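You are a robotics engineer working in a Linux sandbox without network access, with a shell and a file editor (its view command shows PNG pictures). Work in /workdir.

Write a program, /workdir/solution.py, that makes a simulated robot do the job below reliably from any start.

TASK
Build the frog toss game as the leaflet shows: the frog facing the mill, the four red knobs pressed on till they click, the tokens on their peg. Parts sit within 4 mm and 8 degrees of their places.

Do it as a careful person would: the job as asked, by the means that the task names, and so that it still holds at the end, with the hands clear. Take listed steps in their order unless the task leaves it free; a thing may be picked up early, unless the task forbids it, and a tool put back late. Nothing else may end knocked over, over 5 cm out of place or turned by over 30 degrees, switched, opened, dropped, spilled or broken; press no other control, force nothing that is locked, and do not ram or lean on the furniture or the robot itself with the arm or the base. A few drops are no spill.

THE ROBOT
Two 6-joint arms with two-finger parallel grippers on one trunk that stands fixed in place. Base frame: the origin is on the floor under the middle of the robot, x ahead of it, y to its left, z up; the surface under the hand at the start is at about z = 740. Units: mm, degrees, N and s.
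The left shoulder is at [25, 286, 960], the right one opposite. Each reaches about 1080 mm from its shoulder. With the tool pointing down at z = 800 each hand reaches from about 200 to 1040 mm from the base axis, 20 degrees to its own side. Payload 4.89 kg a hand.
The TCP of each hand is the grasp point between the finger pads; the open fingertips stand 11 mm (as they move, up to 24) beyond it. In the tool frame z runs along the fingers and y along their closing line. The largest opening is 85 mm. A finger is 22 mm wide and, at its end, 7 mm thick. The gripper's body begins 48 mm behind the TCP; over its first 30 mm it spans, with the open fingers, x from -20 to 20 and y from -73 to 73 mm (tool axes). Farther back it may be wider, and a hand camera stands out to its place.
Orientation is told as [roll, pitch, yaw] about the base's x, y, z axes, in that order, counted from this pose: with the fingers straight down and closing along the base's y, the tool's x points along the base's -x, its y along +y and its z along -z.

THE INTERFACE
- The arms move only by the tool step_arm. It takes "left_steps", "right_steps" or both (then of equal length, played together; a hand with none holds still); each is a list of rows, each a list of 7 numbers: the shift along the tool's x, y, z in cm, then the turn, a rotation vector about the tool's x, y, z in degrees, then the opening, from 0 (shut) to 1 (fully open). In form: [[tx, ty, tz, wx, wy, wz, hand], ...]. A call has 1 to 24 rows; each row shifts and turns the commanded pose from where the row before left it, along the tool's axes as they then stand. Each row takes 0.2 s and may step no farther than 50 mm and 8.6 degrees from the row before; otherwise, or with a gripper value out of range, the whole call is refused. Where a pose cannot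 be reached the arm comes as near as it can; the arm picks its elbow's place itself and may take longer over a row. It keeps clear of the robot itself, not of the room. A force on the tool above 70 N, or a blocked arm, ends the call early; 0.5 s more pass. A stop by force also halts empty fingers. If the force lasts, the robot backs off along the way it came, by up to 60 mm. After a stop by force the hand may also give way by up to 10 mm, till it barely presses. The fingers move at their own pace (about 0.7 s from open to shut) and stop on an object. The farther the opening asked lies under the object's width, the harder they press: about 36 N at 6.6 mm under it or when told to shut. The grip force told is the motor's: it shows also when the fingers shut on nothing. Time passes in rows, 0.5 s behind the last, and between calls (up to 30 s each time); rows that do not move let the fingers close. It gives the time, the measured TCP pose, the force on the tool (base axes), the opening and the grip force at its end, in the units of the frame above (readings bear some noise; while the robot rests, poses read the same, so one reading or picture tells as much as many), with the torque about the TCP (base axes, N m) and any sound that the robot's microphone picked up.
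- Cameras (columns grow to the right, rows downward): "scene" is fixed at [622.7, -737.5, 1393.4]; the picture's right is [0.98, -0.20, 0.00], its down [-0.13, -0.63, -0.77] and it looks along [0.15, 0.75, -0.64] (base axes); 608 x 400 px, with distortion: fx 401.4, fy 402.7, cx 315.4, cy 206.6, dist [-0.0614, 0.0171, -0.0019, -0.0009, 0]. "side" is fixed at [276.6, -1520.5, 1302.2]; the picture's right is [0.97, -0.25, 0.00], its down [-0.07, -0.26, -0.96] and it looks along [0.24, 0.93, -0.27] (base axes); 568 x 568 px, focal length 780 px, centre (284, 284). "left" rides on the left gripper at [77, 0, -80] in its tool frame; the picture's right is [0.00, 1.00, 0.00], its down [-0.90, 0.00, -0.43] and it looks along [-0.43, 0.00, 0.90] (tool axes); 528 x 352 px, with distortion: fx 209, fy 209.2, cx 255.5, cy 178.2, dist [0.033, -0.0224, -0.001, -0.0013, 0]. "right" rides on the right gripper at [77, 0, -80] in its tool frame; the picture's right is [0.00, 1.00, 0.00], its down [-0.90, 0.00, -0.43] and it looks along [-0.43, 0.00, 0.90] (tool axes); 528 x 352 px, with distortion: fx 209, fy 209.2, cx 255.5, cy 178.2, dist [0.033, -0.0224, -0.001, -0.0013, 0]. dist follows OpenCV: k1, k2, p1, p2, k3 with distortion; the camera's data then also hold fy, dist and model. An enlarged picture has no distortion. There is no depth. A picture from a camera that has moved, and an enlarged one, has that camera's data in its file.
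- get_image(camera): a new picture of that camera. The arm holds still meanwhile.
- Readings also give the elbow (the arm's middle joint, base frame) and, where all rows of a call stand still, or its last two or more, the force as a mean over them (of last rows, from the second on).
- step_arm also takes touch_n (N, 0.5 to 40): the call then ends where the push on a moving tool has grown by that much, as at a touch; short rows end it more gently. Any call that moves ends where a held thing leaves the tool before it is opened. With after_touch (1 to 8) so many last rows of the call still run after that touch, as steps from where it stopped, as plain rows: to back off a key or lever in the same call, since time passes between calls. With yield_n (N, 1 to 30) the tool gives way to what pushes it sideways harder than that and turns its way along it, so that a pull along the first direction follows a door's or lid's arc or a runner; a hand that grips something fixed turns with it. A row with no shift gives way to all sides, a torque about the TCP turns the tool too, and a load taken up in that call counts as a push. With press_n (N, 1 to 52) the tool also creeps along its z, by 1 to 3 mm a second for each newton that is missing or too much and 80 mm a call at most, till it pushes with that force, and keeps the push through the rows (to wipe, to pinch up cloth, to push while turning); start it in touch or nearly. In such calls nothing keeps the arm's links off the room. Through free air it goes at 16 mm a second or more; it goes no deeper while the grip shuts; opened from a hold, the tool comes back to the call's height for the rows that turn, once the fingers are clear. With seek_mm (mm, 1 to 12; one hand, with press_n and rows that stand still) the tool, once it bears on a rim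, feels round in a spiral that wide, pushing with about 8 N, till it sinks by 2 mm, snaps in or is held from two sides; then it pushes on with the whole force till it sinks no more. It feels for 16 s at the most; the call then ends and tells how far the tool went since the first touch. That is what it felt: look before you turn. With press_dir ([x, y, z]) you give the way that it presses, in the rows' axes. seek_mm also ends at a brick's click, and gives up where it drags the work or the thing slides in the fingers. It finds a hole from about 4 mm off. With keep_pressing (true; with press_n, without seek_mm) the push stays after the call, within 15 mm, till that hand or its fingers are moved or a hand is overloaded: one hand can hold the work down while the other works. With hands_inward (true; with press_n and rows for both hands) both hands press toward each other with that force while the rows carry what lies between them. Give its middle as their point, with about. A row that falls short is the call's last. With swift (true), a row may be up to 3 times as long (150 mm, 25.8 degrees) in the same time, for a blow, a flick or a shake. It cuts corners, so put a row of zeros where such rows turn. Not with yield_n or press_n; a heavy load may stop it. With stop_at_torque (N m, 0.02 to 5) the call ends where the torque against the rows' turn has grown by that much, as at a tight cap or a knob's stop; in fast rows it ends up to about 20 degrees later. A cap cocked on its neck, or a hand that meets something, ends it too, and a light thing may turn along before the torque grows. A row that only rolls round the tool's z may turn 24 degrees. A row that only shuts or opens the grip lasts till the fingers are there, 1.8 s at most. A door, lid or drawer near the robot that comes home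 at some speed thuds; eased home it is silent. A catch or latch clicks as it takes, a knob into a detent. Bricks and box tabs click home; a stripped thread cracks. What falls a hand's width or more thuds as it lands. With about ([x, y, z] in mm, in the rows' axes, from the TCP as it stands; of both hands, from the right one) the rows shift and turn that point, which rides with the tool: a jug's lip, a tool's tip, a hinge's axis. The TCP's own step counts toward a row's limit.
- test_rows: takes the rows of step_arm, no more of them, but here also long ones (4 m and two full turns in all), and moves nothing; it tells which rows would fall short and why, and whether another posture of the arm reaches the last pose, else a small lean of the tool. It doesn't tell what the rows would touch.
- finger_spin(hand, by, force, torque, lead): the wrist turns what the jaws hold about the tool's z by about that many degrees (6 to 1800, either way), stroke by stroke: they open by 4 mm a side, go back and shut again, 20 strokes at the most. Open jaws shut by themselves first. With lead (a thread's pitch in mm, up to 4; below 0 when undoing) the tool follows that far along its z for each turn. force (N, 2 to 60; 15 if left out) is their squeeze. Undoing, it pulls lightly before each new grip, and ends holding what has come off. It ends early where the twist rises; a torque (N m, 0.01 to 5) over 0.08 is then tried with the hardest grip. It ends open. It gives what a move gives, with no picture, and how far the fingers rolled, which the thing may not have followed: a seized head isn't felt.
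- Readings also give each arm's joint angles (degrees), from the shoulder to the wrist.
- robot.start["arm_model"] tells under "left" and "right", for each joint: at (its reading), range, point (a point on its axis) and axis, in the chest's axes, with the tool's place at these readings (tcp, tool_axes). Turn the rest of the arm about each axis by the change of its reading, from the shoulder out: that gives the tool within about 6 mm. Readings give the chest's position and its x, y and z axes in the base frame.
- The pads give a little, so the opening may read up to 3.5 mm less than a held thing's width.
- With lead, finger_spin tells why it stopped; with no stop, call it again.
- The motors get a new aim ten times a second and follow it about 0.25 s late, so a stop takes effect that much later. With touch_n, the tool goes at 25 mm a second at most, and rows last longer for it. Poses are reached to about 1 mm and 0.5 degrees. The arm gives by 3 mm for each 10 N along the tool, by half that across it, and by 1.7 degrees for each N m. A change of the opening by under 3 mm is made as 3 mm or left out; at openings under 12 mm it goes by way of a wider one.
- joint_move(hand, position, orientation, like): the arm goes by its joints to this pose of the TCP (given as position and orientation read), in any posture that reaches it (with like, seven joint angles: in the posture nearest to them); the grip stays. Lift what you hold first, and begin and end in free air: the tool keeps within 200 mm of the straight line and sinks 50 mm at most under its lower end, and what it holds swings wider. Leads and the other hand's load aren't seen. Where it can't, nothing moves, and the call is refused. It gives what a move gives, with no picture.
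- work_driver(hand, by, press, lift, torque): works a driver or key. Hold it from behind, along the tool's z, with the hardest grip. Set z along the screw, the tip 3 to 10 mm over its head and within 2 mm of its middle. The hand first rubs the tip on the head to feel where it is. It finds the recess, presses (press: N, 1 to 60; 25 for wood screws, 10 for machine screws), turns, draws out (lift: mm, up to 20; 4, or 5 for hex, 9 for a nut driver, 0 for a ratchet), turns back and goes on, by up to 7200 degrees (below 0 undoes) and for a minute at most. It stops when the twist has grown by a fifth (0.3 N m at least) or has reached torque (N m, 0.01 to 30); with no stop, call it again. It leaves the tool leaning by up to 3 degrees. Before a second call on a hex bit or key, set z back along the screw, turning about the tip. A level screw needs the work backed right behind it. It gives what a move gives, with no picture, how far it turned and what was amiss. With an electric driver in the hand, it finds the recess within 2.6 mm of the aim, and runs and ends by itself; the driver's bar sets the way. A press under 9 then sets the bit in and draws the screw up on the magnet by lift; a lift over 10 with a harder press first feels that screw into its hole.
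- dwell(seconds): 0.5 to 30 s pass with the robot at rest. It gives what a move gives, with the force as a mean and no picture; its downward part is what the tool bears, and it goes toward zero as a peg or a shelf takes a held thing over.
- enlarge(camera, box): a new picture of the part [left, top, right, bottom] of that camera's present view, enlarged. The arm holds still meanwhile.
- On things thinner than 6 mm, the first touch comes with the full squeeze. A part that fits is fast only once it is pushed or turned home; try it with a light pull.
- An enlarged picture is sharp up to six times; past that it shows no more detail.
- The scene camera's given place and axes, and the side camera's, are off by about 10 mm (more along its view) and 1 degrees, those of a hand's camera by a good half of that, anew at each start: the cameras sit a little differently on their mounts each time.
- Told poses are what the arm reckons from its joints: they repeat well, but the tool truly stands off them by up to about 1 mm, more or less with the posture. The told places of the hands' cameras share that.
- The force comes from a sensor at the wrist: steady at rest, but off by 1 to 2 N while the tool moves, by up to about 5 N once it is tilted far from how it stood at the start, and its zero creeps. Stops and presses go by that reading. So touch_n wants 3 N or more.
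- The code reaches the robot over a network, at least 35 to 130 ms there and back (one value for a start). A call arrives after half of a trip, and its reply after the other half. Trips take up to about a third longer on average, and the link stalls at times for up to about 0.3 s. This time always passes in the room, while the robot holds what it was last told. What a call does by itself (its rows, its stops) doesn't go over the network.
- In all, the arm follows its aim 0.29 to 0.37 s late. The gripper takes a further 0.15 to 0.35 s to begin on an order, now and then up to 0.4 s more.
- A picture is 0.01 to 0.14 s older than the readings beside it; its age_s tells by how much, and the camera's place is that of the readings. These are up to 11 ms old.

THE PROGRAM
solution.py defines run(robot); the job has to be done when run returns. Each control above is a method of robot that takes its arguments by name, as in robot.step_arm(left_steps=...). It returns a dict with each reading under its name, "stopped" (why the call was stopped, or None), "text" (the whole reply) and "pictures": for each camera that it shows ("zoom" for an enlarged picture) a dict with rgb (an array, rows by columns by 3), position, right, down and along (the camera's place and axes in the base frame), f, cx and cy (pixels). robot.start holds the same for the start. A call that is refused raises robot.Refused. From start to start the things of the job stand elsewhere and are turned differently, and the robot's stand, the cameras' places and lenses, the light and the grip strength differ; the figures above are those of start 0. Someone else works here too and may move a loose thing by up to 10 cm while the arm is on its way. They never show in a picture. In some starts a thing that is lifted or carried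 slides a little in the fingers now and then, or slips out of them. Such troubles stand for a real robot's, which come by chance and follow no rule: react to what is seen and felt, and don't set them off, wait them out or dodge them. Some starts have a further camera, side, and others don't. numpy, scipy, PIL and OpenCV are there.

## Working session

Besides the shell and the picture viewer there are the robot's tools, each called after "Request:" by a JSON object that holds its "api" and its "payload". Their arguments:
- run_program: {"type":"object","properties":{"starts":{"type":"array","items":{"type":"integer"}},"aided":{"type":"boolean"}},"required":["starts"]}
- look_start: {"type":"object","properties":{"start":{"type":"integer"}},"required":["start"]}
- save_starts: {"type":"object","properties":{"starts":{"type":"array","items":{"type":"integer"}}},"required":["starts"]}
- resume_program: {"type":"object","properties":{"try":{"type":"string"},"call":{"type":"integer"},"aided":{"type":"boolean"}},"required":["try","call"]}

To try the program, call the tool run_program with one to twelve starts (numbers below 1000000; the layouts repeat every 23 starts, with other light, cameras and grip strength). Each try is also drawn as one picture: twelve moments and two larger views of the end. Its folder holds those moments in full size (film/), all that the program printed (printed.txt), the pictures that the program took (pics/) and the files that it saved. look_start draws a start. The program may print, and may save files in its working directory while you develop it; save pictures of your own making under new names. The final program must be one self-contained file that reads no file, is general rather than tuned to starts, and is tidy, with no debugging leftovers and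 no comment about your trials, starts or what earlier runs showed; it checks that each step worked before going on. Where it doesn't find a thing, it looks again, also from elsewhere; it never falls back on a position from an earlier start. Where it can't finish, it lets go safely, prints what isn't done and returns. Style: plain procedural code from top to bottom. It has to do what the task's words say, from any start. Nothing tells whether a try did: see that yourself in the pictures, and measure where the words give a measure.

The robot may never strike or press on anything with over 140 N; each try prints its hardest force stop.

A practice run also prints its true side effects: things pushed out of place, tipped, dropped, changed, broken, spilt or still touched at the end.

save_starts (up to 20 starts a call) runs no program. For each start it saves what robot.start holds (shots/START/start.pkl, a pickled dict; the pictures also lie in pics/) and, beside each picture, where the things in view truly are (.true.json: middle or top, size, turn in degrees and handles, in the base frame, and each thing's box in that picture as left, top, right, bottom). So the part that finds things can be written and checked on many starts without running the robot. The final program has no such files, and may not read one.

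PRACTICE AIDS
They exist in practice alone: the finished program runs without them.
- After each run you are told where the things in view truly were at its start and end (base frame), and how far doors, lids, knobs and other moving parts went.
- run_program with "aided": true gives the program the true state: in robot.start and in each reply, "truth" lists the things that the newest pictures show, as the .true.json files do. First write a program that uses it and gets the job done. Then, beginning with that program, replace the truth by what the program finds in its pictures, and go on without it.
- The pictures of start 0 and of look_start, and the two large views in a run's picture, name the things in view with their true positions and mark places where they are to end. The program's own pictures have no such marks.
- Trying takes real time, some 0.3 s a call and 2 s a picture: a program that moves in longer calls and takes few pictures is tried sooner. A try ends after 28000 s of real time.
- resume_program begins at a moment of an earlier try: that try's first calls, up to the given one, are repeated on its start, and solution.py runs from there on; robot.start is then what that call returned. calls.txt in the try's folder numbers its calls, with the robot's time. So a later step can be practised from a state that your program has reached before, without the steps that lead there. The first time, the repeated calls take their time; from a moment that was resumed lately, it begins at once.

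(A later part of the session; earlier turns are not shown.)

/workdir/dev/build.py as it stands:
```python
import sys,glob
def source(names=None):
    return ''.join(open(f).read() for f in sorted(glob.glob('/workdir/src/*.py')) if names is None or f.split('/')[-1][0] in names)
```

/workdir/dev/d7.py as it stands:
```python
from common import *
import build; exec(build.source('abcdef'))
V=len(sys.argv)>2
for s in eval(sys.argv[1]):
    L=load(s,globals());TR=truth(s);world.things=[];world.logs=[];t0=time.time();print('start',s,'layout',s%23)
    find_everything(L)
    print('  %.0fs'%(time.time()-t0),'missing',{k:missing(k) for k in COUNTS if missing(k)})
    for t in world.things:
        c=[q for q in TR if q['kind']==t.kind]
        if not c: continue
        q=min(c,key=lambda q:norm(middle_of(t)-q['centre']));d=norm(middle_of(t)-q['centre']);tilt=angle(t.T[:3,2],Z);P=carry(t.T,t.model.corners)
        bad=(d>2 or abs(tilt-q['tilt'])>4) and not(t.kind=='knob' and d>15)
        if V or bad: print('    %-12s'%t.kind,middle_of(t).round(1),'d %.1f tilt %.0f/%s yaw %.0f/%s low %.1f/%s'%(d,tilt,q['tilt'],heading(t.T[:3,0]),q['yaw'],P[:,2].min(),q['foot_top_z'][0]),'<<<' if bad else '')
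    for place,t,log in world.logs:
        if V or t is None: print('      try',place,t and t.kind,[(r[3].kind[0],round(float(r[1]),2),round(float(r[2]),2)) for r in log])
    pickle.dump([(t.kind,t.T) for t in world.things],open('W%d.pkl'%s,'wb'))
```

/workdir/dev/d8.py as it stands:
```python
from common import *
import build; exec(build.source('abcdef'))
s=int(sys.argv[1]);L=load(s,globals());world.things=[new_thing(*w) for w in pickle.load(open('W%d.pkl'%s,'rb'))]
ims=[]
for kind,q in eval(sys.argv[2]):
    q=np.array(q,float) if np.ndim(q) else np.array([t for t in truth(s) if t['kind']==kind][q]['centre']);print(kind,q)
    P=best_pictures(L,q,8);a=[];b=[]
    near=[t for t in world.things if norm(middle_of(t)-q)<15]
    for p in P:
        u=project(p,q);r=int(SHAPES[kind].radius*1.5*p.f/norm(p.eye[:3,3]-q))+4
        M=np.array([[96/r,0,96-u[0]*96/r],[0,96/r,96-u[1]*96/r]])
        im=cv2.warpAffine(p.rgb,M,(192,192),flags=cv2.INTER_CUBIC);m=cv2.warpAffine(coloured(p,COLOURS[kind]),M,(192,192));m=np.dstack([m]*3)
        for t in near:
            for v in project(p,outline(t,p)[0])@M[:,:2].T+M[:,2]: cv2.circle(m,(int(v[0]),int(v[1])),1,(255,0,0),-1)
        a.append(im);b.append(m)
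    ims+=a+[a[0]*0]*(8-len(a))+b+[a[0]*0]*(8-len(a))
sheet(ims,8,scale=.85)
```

```bash
cd /workdir/dev; export OMP_NUM_THREADS=1 OPENBLAS_NUM_THREADS=1; (python d7.py "(36,37,38,39,40,42,44,45,48,57)" > o1.txt 2>&1 &  python d7.py "range(23,35)" > o2.txt 2>&1; wait); cat o1.txt o2.txt | grep -v "None \[\]" | cut -c1-170 | awk '/^    (cabinet|deck|tray|long divider|leaflet) \[[0-9]\./{printf "%s", $0; next} {print}' | sed 's/    */ /g'
```

```text
start 36 layout 13
 cabinet [0.78, 0.8] deck [0.89] tray [0.92, 0.42] long divider [0.68, 0.47, 0.39] leaflet [0.64, 0.48, 0.44, 0.27, 0.25, 0.24]  26s missing {}
 long divider [935.6 439.9 767.4] d 3.2 tilt 0/0 yaw -91/-91.0 low 748.3/748.0 <<<
 mill [ 905.3 -165.6  753.7] d 0.7 tilt 91/0 yaw -110/-110.0 low 739.9/740.0 <<<
 try [448. -21. 829.] None [('m', 0.33, 0.2), ('m', 0.24, 0.21), ('m', 0.24, 0.19)]
start 37 layout 14
 cabinet [0.78, 0.79] deck [0.9] tray [0.86, 0.43] long divider [0.67, 0.53] leaflet [0.55, 0.92, 0.74, 0.34, 0.3, 0.28]  32s missing {'frog': 1}
 mill [ 725.3 -190.5  769.4] d 0.9 tilt 90/0 yaw -117/63.0 low 755.6/756.0 <<<
 try [1075. -204.  751.] None [('f', 0.35, 0.45), ('f', 0.35, 0.45), ('f', 0.36, 0.44), ('f', 0.32, 0.47), ('f', 0.32, 0.45), ('f', 0.32, 0.46), ('f', 0.33, 0.44), (
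 try [1060. -192.  769.] None [('f', 0.35, 0.45), ('f', 0.34, 0.43), ('f', 0.35, 0.41), ('f', 0.33, 0.43), ('f', 0.34, 0.41), ('f', 0.31, 0.43), ('f', 0.31, 0.42), (
 try [1081. -189.  775.] None [('f', 0.34, 0.45), ('f', 0.33, 0.43), ('f', 0.35, 0.45), ('f', 0.33, 0.44), ('f', 0.34, 0.42), ('f', 0.31, 0.44), ('f', 0.31, 0.44), (
 try [1057. -183.  757.] None [('f', 0.35, 0.44), ('f', 0.37, 0.42), ('f', 0.32, 0.44), ('f', 0.34, 0.42), ('f', 0.33, 0.43), ('f', 0.32, 0.42), ('f', 0.32, 0.43), (
 try [802.  36. 775.] None [('f', 0.31, 0.2), ('f', 0.33, 0.2), ('f', 0.31, 0.2), ('f', 0.28, 0.21), ('f', 0.27, 0.21), ('f', 0.27, 0.2), ('f', 0.26, 0.21)]
 try [766. -72. 781.] None [('f', 0.37, 0.2), ('f', 0.34, 0.19), ('f', 0.32, 0.2), ('f', 0.31, 0.2), ('f', 0.29, 0.19), ('f', 0.28, 0.19), ('f', 0.28, 0.19)]
start 38 layout 15
 cabinet [0.83, 0.83] deck [0.91] tray [0.89, 0.41] long divider [0.74, 0.52, 0.51] leaflet [0.56, 0.86, 0.68, 0.3, 0.31, 0.31]  26s missing {}
 mill [723.5  -2.3 753.8] d 0.6 tilt 90/0 yaw -1/-1.0 low 740.0/740.0 <<<
start 39 layout 16
 cabinet [0.73, 0.76] deck [0.96] tray [0.84, 0.38] long divider [0.76, 0.55] leaflet [0.63, 0.86, 0.68, 0.3, 0.31, 0.35]  26s missing {}
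 mill [1005.8 -274.5  753.2] d 0.9 tilt 90/0 yaw 117/117.0 low 739.4/740.0 <<<
start 40 layout 17
 cabinet [0.84, 0.83] deck [0.92] tray [0.91, 0.47] long divider [0.4, 0.34, 0.36] leaflet [0.47, 0.53, 0.81, 0.32, 0.32, 0.31, 0.22, 0.21, 0.21]  36s missing {'long divider': 1, 'short divider': 1, 'mill': 1, 'knob': 2}
 try [919.  75. 781.] None [('k', 0.37, 0.19), ('k', 0.46, 0.19)]
 try [ 505. -186.  757.] None [('k', 0.41, 0.34), ('k', 0.33, 0.31), ('k', 0.29, 0.34), ('k', 0.29, 0.3), ('m', 0.28, 0.28), ('k', 0.24, 0.34), ('k', 0.26, 0.31), ('
 try [ 505. -201.  763.] None [('k', 0.33, 0.31), ('k', 0.31, 0.34), ('k', 0.34, 0.32), ('k', 0.28, 0.31), ('m', 0.3, 0.27), ('m', 0.29, 0.29), ('k', 0.28, 0.28), ('
 try [400. -30. 799.] None [('k', 0.32, 0.28), ('k', 0.27, 0.28), ('k', 0.26, 0.27), ('m', 0.27, 0.25), ('m', 0.27, 0.23), ('m', 0.26, 0.24), ('k', 0.24, 0.28), ('k'
 try [442. -18. 805.] None [('k', 0.35, 0.3), ('k', 0.26, 0.3), ('k', 0.31, 0.28), ('k', 0.23, 0.29), ('k', 0.23, 0.3), ('k', 0.22, 0.3), ('k', 0.23, 0.27), ('m', 0.
 try [400.  15. 769.] None [('k', 0.31, 0.25), ('k', 0.26, 0.28), ('k', 0.25, 0.28), ('k', 0.26, 0.25), ('m', 0.26, 0.24), ('k', 0.25, 0.25), ('k', 0.24, 0.27), ('k'
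 try [445.  18. 811.] None [('k', 0.25, 0.31), ('k', 0.25, 0.3), ('k', 0.24, 0.25), ('m', 0.25, 0.24), ('k', 0.23, 0.25), ('k', 0.22, 0.26), ('k', 0.22, 0.25), ('k',
 try [400.  -9. 799.] None [('k', 0.28, 0.28), ('k', 0.26, 0.28), ('k', 0.27, 0.27), ('k', 0.26, 0.28), ('k', 0.26, 0.26), ('k', 0.25, 0.25), ('m', 0.26, 0.23), ('m'
 try [ 499. -207.  751.] None [('k', 0.33, 0.31), ('k', 0.28, 0.32), ('k', 0.31, 0.31), ('k', 0.28, 0.32), ('k', 0.28, 0.31), ('k', 0.27, 0.33), ('k', 0.28, 0.3), ('
 try [400.  12. 799.] None [('k', 0.33, 0.26), ('k', 0.29, 0.28), ('k', 0.26, 0.27), ('k', 0.25, 0.27), ('k', 0.25, 0.28), ('k', 0.25, 0.26), ('k', 0.23, 0.26), ('m'
 try [400. 0. 769.] None [('k', 0.25, 0.28), ('k', 0.27, 0.28), ('k', 0.27, 0.27), ('k', 0.25, 0.28), ('m', 0.26, 0.24), ('m', 0.26, 0.22), ('k', 0.24, 0.26), ('k'
 try [ 517. -186.  745.] None [('k', 0.4, 0.33), ('k', 0.3, 0.31), ('k', 0.31, 0.37), ('k', 0.29, 0.32), ('k', 0.29, 0.32), ('k', 0.27, 0.31), ('k', 0.25, 0.34), ('m
start 42 layout 19
 cabinet [0.76, 0.75] deck [0.89] tray [0.87, 0.41] long divider [0.57, 0.57] leaflet [0.55, 0.79, 0.6, 0.34, 0.38, 0.33]  28s missing {'knob': 1}
 long divider [898.9 472.8 767.1] d 3.0 tilt 0/0 yaw -94/-96.0 low 747.5/748.0 <<<
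 mill [ 650.8 -228.4  753.3] d 0.8 tilt 90/0 yaw -170/-170.0 low 739.6/740.0 <<<
 post [586.7 334.4 754.3] d 414.6 tilt 87/0 yaw -152/42.0 low 747.5/740.0 <<<
 try [454. -24. 763.] None [('k', 0.28, 0.31), ('k', 0.26, 0.3), ('k', 0.26, 0.3), ('k', 0.25, 0.3), ('k', 0.25, 0.3), ('k', 0.24, 0.3), ('k', 0.23, 0.29)]
start 44 layout 21
 cabinet [0.71, 0.72] deck [0.95] tray [0.87, 0.43] long divider [0.74, 0.54] leaflet [0.29, 0.29, 0.27, 0.65, 0.78, 0.54]  27s missing {}
 mill [ 742.3 -360.7  762. ] d 0.7 tilt 88/25 yaw 80/77.0 low 738.8/729.0 <<<
 try [ 748. -375.  763.] None [('m', 0.36, 0.36), ('k', 0.35, 0.38), ('k', 0.41, 0.36), ('k', 0.25, 0.47), ('k', 0.26, 0.44), ('m', 0.28, 0.37), ('k', 0.24, 0.42), (
start 45 layout 22
 cabinet [0.77, 0.77] deck [0.93] tray [0.89, 0.43] long divider [0.7, 0.57] leaflet [0.36, 0.29, 0.26, 0.26, 0.27, 0.25, 0.25, 0.26, 0.24]  30s missing {}
 try [ 901. -243.  763.] None [('f', 0.31, 0.49), ('f', 0.34, 0.47), ('f', 0.32, 0.47), ('f', 0.33, 0.44), ('f', 0.29, 0.47), ('f', 0.27, 0.5), ('f', 0.27, 0.47), ('
 try [ 904. -264.  751.] None [('f', 0.34, 0.47), ('f', 0.34, 0.47), ('f', 0.34, 0.47), ('f', 0.27, 0.5), ('f', 0.29, 0.46), ('f', 0.28, 0.47), ('f', 0.27, 0.46), ('
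 try [ 910. -261.  769.] None [('f', 0.34, 0.44), ('f', 0.35, 0.47), ('f', 0.29, 0.47), ('f', 0.32, 0.44), ('f', 0.3, 0.46), ('f', 0.29, 0.48), ('f', 0.29, 0.46), ('
start 48 layout 2
 cabinet [0.78, 0.75] deck [0.85] tray [0.81, 0.39] long divider [0.67, 0.35, 0.29] leaflet [0.58, 0.86, 0.67, 0.26, 0.26, 0.25]  30s missing {'post': 1}
 mill [ 811.7 -311. 762.2] d 1.1 tilt 86/25 yaw -71/108.0 low 737.9/729.0 <<<
 try [ 865. -324.  751.] None [('p', 0.39, 0.67), ('p', 0.36, 0.59), ('p', 0.34, 0.62), ('p', 0.32, 0.62), ('p', 0.33, 0.58), ('p', 0.31, 0.6)]
 try [ 865. -324.  769.] None [('p', 0.36, 0.67), ('p', 0.33, 0.62), ('p', 0.36, 0.6), ('p', 0.31, 0.59), ('p', 0.3, 0.58), ('p', 0.29, 0.6), ('p', 0.24, 0.59)]
 try [688. 237. 781.] None [('p', 0.31, 0.18), ('p', 0.36, 0.18), ('p', 0.29, 0.19)]
start 57 layout 11
 cabinet [0.69, 0.72] deck [0.9] tray [0.89, 0.54] long divider [0.73, 0.56, 0.37] leaflet [0.61, 0.66, 0.76, 0.3, 0.28, 0.28]  35s missing {'frog': 1}
 mill [ 694.1 -172.7  769.3] d 0.7 tilt 90/0 yaw -4/-4.0 low 755.6/756.0 <<<
 try [985. -78. 763.] None [('f', 0.34, 0.52), ('f', 0.3, 0.5), ('f', 0.3, 0.5), ('f', 0.3, 0.51), ('f', 0.3, 0.5), ('f', 0.28, 0.53), ('f', 0.29, 0.5), ('f', 0.29, 
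 try [994. -72. 775.] None [('f', 0.33, 0.51), ('f', 0.32, 0.51), ('f', 0.31, 0.48), ('f', 0.3, 0.49), ('f', 0.29, 0.52), ('f', 0.28, 0.52), ('f', 0.29, 0.51), ('f',
 try [1012.  -78.  745.] None [('f', 0.33, 0.53), ('f', 0.32, 0.5), ('f', 0.32, 0.51), ('f', 0.31, 0.5), ('f', 0.32, 0.47), ('f', 0.3, 0.5), ('f', 0.28, 0.53), ('f',
 try [1003. -111.  745.] None [('f', 0.34, 0.53), ('f', 0.31, 0.49), ('f', 0.29, 0.51), ('f', 0.31, 0.49), ('f', 0.29, 0.51), ('f', 0.3, 0.49), ('f', 0.28, 0.5), ('f
 try [ 613. -168.  787.] None [('f', 0.21, 0.21), ('f', 0.21, 0.22), ('f', 0.21, 0.21), ('f', 0.2, 0.21), ('f', 0.2, 0.2), ('f', 0.19, 0.21), ('f', 0.19, 0.2)]
start 23 layout 0
 cabinet [0.78, 0.76] deck [0.93] tray [0.88, 0.4] long divider [0.73, 0.58] leaflet [0.59, 0.82, 0.68, 0.33, 0.3, 0.3]  23s missing {}
 mill [ 740.3 -161.8  769.5] d 0.6 tilt 90/0 yaw -86/-86.0 low 755.7/756.0 <<<
start 24 layout 1
 cabinet [0.75, 0.76] deck [0.92] tray [0.84, 0.43] long divider [0.6, 0.25, 0.44] leaflet [0.64, 0.78, 0.57, 0.28, 0.3, 0.32]  23s missing {}
 long divider [975.7 318.7 767.1] d 5.9 tilt 0/0 yaw -80/-80.0 low 748.0/748.0 <<<
 mill [ 874.1 -245.1  769.3] d 1.1 tilt 90/0 yaw -110/70.0 low 755.6/756.0 <<<
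start 25 layout 2
 cabinet [0.79, 0.8] deck [0.95] tray [0.82, 0.43] long divider [0.68, 0.33, 0.33] leaflet [0.7, 0.79, 0.65, 0.4, 0.36, 0.35]  24s missing {}
 long divider [952.7 436.9 767.8] d 2.1 tilt 0/0 yaw -83/-84.0 low 748.6/748.0 <<<
 frog [847. 12.3 768.5] d 2.0 tilt 1/0 yaw -42/-41.0 low 741.3/740.0 <<<
 mill [ 812.3 -309.7  762. ] d 0.4 tilt 93/25 yaw 108/108.0 low 739.9/729.0 <<<
start 26 layout 3
 cabinet [0.77, 0.69] deck [0.91] tray [0.86, 0.39] long divider [0.56, 0.56] leaflet [0.58, 0.91, 0.58, 0.31, 0.35, 0.35]  23s missing {}
 long divider [913.4 310.5 767.3] d 46.8 tilt 0/0 yaw 108/-72.0 low 748.2/748.0 <<<
 short divider [955.5 323.7 767.1] d 48.7 tilt 0/0 yaw 108/-72.0 low 748.1/748.0 <<<
 mill [ 813.5 -416.8  755.4] d 3.5 tilt 89/9 yaw -86/94.0 low 739.0/736.0 <<<
start 27 layout 4
 cabinet [0.74, 0.79] deck [0.9] tray [0.83, 0.42] long divider [0.66, 0.52] leaflet [0.6, 0.76, 0.67, 0.38, 0.42, 0.4]  25s missing {}
 back board [ 835.  -158.3  790.5] d 3.3 tilt 0/0 yaw -90/-90.0 low 745.0/745.0 <<<
 frog [ 797.9 -370.3  765.7] d 3.2 tilt 2/0 yaw 97/96.0 low 738.3/740.0 <<<
 mill [ 663.2 -335.7  753.7] d 0.8 tilt 90/0 yaw 24/24.0 low 740.0/740.0 <<<
 try [ 790. -372.  769.] None [('f', 0.38, 0.48), ('f', 0.32, 0.5), ('f', 0.28, 0.49), ('f', 0.3, 0.47), ('f', 0.28, 0.49), ('f', 0.29, 0.47), ('f', 0.27, 0.49), ('f
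 try [1012. -102.  781.] None [('k', 0.33, 0.19), ('k', 0.35, 0.2), ('k', 0.36, 0.19), ('k', 0.3, 0.2), ('k', 0.3, 0.19), ('k', 0.29, 0.19), ('k', 0.28, 0.19)]
start 28 layout 5
 cabinet [0.75, 0.75] deck [0.91] tray [0.86, 0.42] long divider [0.67, 0.41] leaflet [0.82, 0.76, 0.54, 0.28, 0.26, 0.29]  24s missing {}
 mill [ 809.4 -358.1  755.6] d 1.3 tilt 5/90 yaw 133/-47.0 low 740.1/738.0 <<<
start 29 layout 6
 cabinet [0.73, 0.78] deck [0.94] tray [0.87, 0.45] long divider [0.7, 0.52] leaflet [0.62, 0.69, 0.79, 0.32, 0.28, 0.3]  23s missing {}
 mill [ 751.2 -113.2  769.7] d 0.4 tilt 90/0 yaw -130/-130.0 low 755.9/756.0 <<<
start 30 layout 7
 cabinet [0.74, 0.77] deck [0.92] tray [0.85, 0.43] long divider [0.68, 0.62] leaflet [0.66, 0.88, 0.88, 0.33, 0.41, 0.27]  24s missing {}
 mill [ 975.6 -134.2  753.6] d 0.6 tilt 90/0 yaw 51/-130.0 low 739.8/740.0 <<<
start 31 layout 8
 cabinet [0.75, 0.75] deck [0.94] tray [0.86, 0.46] long divider [0.73, 0.34, 0.56] leaflet [0.53, 0.74, 0.54, 0.34, 0.35, 0.37]  25s missing {}
 mill [ 754.8 -214.9  770. ] d 0.8 tilt 90/0 yaw 31/-149.0 low 756.3/756.0 <<<
start 32 layout 9
 cabinet [0.83, 0.77] deck [0.94] tray [0.86, 0.44] long divider [0.57, 0.57, 0.32] leaflet [0.86, 0.78, 0.63, 0.31, 0.3, 0.39]  26s missing {}
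 long divider [949.4 433.5 766.9] d 3.5 tilt 0/0 yaw -86/-88.0 low 747.2/748.0 <<<
 mill [858.3 -56.1 769.5] d 0.6 tilt 90/0 yaw 105/105.0 low 755.8/756.0 <<<
 try [ 673. -231.  787.] None [('f', 0.22, 0.25), ('f', 0.18, 0.3), ('f', 0.2, 0.29), ('f', 0.19, 0.29), ('f', 0.19, 0.29), ('f', 0.18, 0.3), ('f', 0.18, 0.3), ('f',
start 33 layout 10
 cabinet [0.71, 0.72] deck [0.89] tray [0.86, 0.41] long divider [0.66, 0.33] leaflet [0.74, 0.92, 0.48, 0.36, 0.36, 0.32]  48s missing {'frog': 1, 'knob': 1}
 deck [653.  412.2 762. ] d 2.8 tilt 0/0 yaw -81/-80.0 low 738.2/740.0 <<<
 long divider [897.9 405.1 767.1] d 2.1 tilt 0/0 yaw -95/-95.0 low 747.9/748.0 <<<
 short divider [854.3 409.2 767.1] d 2.2 tilt 0/0 yaw -95/-95.0 low 748.0/748.0 <<<
 mill [ 729.5 -200.4  769.7] d 0.7 tilt 91/0 yaw 158/-22.0 low 755.8/756.0 <<<
 try [ 901. -171.  763.] None [('f', 0.37, 0.48), ('f', 0.35, 0.47), ('f', 0.36, 0.5), ('f', 0.33, 0.47), ('f', 0.31, 0.47), ('f', 0.31, 0.46), ('f', 0.3, 0.47), ('f
 try [ 916. -195.  793.] None [('f', 0.36, 0.5), ('f', 0.34, 0.5), ('f', 0.32, 0.49), ('f', 0.33, 0.47), ('f', 0.32, 0.48), ('f', 0.32, 0.48), ('f', 0.31, 0.49), ('f
 try [ 919. -192.  763.] None [('f', 0.36, 0.52), ('f', 0.35, 0.48), ('f', 0.35, 0.47), ('f', 0.33, 0.47), ('f', 0.32, 0.47), ('f', 0.3, 0.49), ('f', 0.3, 0.47), ('f
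 try [562. 114. 751.] None [('f', 0.29, 0.24), ('f', 0.27, 0.24), ('f', 0.27, 0.24), ('f', 0.27, 0.24), ('f', 0.25, 0.23), ('f', 0.25, 0.23), ('f', 0.24, 0.24), ('f'
 try [ 919. -171.  775.] None [('f', 0.36, 0.52), ('f', 0.35, 0.48), ('f', 0.31, 0.48), ('f', 0.33, 0.48), ('f', 0.32, 0.49), ('f', 0.31, 0.48), ('f', 0.3, 0.47), ('
 try [562. 213. 751.] None [('f', 0.29, 0.25), ('f', 0.28, 0.26), ('f', 0.27, 0.25), ('f', 0.28, 0.24), ('f', 0.28, 0.24), ('f', 0.26, 0.27), ('f', 0.26, 0.26), ('f'
 try [568.  18. 751.] None [('f', 0.32, 0.25), ('f', 0.31, 0.25), ('f', 0.33, 0.25), ('f', 0.3, 0.24), ('f', 0.3, 0.21), ('f', 0.29, 0.21), ('f', 0.29, 0.21), ('f', 
 try [571.  51. 769.] None [('f', 0.27, 0.23), ('f', 0.27, 0.26), ('f', 0.26, 0.24), ('f', 0.25, 0.23), ('f', 0.24, 0.25), ('f', 0.25, 0.24), ('f', 0.25, 0.23), ('f'
 try [580. 102. 751.] None [('f', 0.29, 0.24), ('f', 0.26, 0.25), ('f', 0.26, 0.26), ('f', 0.25, 0.23), ('f', 0.24, 0.24), ('f', 0.25, 0.23), ('f', 0.23, 0.25), ('f'
 try [565. 189. 763.] None [('f', 0.3, 0.25), ('f', 0.26, 0.25), ('f', 0.31, 0.24), ('f', 0.28, 0.25), ('f', 0.28, 0.23), ('f', 0.27, 0.26), ('f', 0.26, 0.27), ('f',
 try [571.  81. 769.] None [('f', 0.29, 0.26), ('f', 0.28, 0.25), ('f', 0.27, 0.22), ('f', 0.24, 0.27), ('f', 0.26, 0.22), ('f', 0.23, 0.27), ('f', 0.24, 0.25), ('f'
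 try [580.  75. 751.] None [('f', 0.29, 0.24), ('f', 0.32, 0.25), ('f', 0.28, 0.22), ('f', 0.26, 0.22), ('f', 0.26, 0.21), ('f', 0.25, 0.24), ('f', 0.25, 0.22), ('f'
 try [580. 150. 787.] None [('f', 0.28, 0.2), ('f', 0.29, 0.23), ('f', 0.29, 0.21), ('f', 0.27, 0.2), ('f', 0.24, 0.21), ('f', 0.25, 0.2), ('f', 0.23, 0.2)]
 try [565. 210. 769.] None [('f', 0.27, 0.26), ('f', 0.28, 0.23), ('f', 0.26, 0.29), ('f', 0.27, 0.27), ('f', 0.28, 0.26), ('f', 0.27, 0.27), ('f', 0.27, 0.27), ('f'
 try [ 439. -108.  745.] None [('k', 0.33, 0.29), ('k', 0.28, 0.33), ('k', 0.27, 0.29), ('k', 0.26, 0.31), ('k', 0.26, 0.3), ('k', 0.26, 0.3), ('k', 0.25, 0.3), ('k'
 try [ 415. -207.  769.] None [('k', 0.23, 0.33), ('k', 0.23, 0.27), ('k', 0.24, 0.31), ('k', 0.22, 0.26), ('k', 0.2, 0.27), ('k', 0.21, 0.26), ('k', 0.2, 0.26)]
 try [424. 207. 793.] None [('k', 0.35, 0.19), ('k', 0.31, 0.18), ('k', 0.29, 0.19)]
 try [406. 222. 769.] None [('k', 0.24, 0.26), ('k', 0.2, 0.28), ('k', 0.22, 0.26), ('k', 0.22, 0.24), ('k', 0.22, 0.23), ('k', 0.19, 0.27), ('k', 0.19, 0.27)]
 try [457. 234. 775.] None [('k', 0.26, 0.26), ('k', 0.24, 0.3), ('k', 0.2, 0.31), ('k', 0.21, 0.31), ('k', 0.2, 0.29), ('k', 0.2, 0.29), ('k', 0.2, 0.29)]
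 try [ 469. -222.  805.] None [('k', 0.21, 0.19)]
 try [418. 204. 769.] None [('k', 0.27, 0.33), ('k', 0.21, 0.38), ('k', 0.27, 0.31), ('k', 0.21, 0.38), ('k', 0.2, 0.33), ('k', 0.18, 0.34), ('k', 0.17, 0.34)]
start 34 layout 11
 cabinet [0.77, 0.73] deck [0.8] tray [0.84, 0.47] long divider [0.62, 0.38, 0.35] leaflet [0.69, 0.59, 0.63, 0.36, 0.36, 0.36]  44s missing {'frog': 1, 'knob': 1, 'post': 1}
 mill [ 693.9 -172.9  769.5] d 0.5 tilt 90/0 yaw 176/-4.0 low 755.7/756.0 <<<
 try [1003.  -69.  769.] None [('f', 0.3, 0.53), ('f', 0.29, 0.49), ('f', 0.29, 0.5), ('f', 0.31, 0.48), ('f', 0.29, 0.48), ('f', 0.28, 0.48), ('f', 0.28, 0.49), ('f
 try [1003.  -75.  751.] None [('f', 0.32, 0.5), ('f', 0.3, 0.47), ('f', 0.3, 0.48), ('f', 0.3, 0.49), ('f', 0.28, 0.48), ('f', 0.28, 0.48), ('f', 0.28, 0.48), ('f',
 try [985. -75. 763.] None [('f', 0.29, 0.47), ('f', 0.28, 0.49), ('f', 0.28, 0.49), ('f', 0.28, 0.49), ('f', 0.28, 0.49), ('f', 0.26, 0.51), ('f', 0.28, 0.49), ('f'
 try [1015.  -81.  745.] None [('f', 0.33, 0.53), ('f', 0.32, 0.47), ('f', 0.33, 0.48), ('f', 0.3, 0.48), ('f', 0.3, 0.48), ('f', 0.3, 0.48), ('f', 0.28, 0.5), ('f',
 try [1000. -111.  745.] None [('f', 0.3, 0.53), ('f', 0.32, 0.48), ('f', 0.29, 0.5), ('f', 0.3, 0.48), ('f', 0.28, 0.47), ('f', 0.28, 0.48), ('f', 0.28, 0.48), ('f'
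 try [ 613. -168.  787.] None [('f', 0.22, 0.18), ('f', 0.22, 0.18), ('f', 0.21, 0.19), ('f', 0.21, 0.18), ('f', 0.2, 0.19), ('f', 0.21, 0.18), ('f', 0.19, 0.19)]
 try [1024. -108.  745.] None [('f', 0.32, 0.52), ('f', 0.31, 0.49), ('f', 0.33, 0.47), ('f', 0.3, 0.48), ('f', 0.31, 0.47), ('f', 0.3, 0.47), ('f', 0.3, 0.47), ('f'
 try [ 685. -171.  787.] None [('k', 0.36, 0.49), ('k', 0.33, 0.46), ('k', 0.34, 0.45), ('k', 0.32, 0.5), ('k', 0.31, 0.47), ('k', 0.3, 0.46), ('k', 0.3, 0.45), ('k'
 try [502. 9. 751.] None [('k', 0.28, 0.3), ('k', 0.28, 0.28), ('k', 0.24, 0.29), ('k', 0.25, 0.29), ('k', 0.26, 0.27), ('k', 0.25, 0.29), ('k', 0.27, 0.24), ('k',
 try [487.  15. 745.] None [('k', 0.25, 0.3), ('k', 0.26, 0.3), ('k', 0.26, 0.25), ('k', 0.26, 0.23), ('k', 0.25, 0.25), ('k', 0.26, 0.22), ('k', 0.25, 0.24), ('k', 
 try [529.  -9. 757.] None [('k', 0.35, 0.34), ('k', 0.35, 0.35), ('k', 0.31, 0.29), ('k', 0.27, 0.35), ('k', 0.27, 0.32), ('k', 0.27, 0.32), ('k', 0.27, 0.3), ('k',
 try [523.  33. 787.] None [('k', 0.28, 0.18), ('k', 0.24, 0.22), ('k', 0.25, 0.22), ('k', 0.24, 0.26), ('k', 0.25, 0.23), ('k', 0.26, 0.2), ('k', 0.24, 0.23), ('k',
 try [505.  27. 751.] None [('k', 0.3, 0.22), ('k', 0.23, 0.25), ('k', 0.25, 0.26), ('k', 0.23, 0.27), ('k', 0.24, 0.22), ('k', 0.22, 0.27), ('k', 0.21, 0.28), ('k',
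 try [499. -15. 745.] None [('k', 0.31, 0.24), ('k', 0.29, 0.23), ('k', 0.28, 0.24), ('k', 0.24, 0.3), ('k', 0.26, 0.24), ('k', 0.25, 0.24), ('k', 0.25, 0.25), ('k',
 try [517.  33. 811.] None [('k', 0.29, 0.18), ('k', 0.27, 0.19)]
 try [ 412. -201.  751.] None [('k', 0.34, 0.3), ('k', 0.34, 0.26), ('k', 0.3, 0.28), ('k', 0.29, 0.32), ('k', 0.27, 0.27), ('k', 0.28, 0.26), ('k', 0.27, 0.26), ('k
 try [898. 153. 769.] None [('p', 0.37, 0.63), ('p', 0.36, 0.65), ('p', 0.39, 0.58), ('p', 0.34, 0.6), ('p', 0.35, 0.58), ('p', 0.34, 0.58), ('p', 0.33, 0.56), ('p',
 try [691. 111. 769.] None [('p', 0.36, 0.32), ('p', 0.32, 0.33), ('p', 0.34, 0.32), ('p', 0.32, 0.31), ('p', 0.3, 0.33), ('p', 0.29, 0.33), ('p', 0.31, 0.29), ('p',
 try [676. 126. 757.] None [('p', 0.35, 0.39), ('p', 0.37, 0.34), ('p', 0.33, 0.39), ('p', 0.31, 0.4), ('p', 0.32, 0.39), ('p', 0.31, 0.37), ('p', 0.29, 0.4), ('p', 
 try [691. 309. 769.] None [('p', 0.36, 0.32), ('p', 0.35, 0.32), ('p', 0.32, 0.3), ('p', 0.3, 0.3), ('p', 0.29, 0.3), ('p', 0.29, 0.28), ('p', 0.27, 0.31), ('p', 0.
 try [685. 129. 775.] None [('p', 0.32, 0.35), ('p', 0.37, 0.35), ('p', 0.34, 0.35), ('p', 0.34, 0.37), ('p', 0.34, 0.36), ('p', 0.34, 0.36), ('p', 0.34, 0.35), ('p'
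```

```bash
cd /workdir/dev; python d8.py 37 "[('frog',0)]"; cp ../m.png a.png; python d8.py 57 "[('frog',0)]"; cp ../m.png b.png;  python d8.py 33 "[('frog',0)]"; cp ../m.png c.png; python d8.py 48 "[('post',1)]"; python -c "
import cv2,numpy as np
cv2.imwrite('../m.png',np.vstack([cv2.imread(f) for f in ('a.png','b.png','c.png','../m.png')]))"
```

```text
frog [1073. -189.  767.]
frog [999. -87. 758.]
frog [ 917. -181.  767.]
post [ 866. -324.  762.]
```

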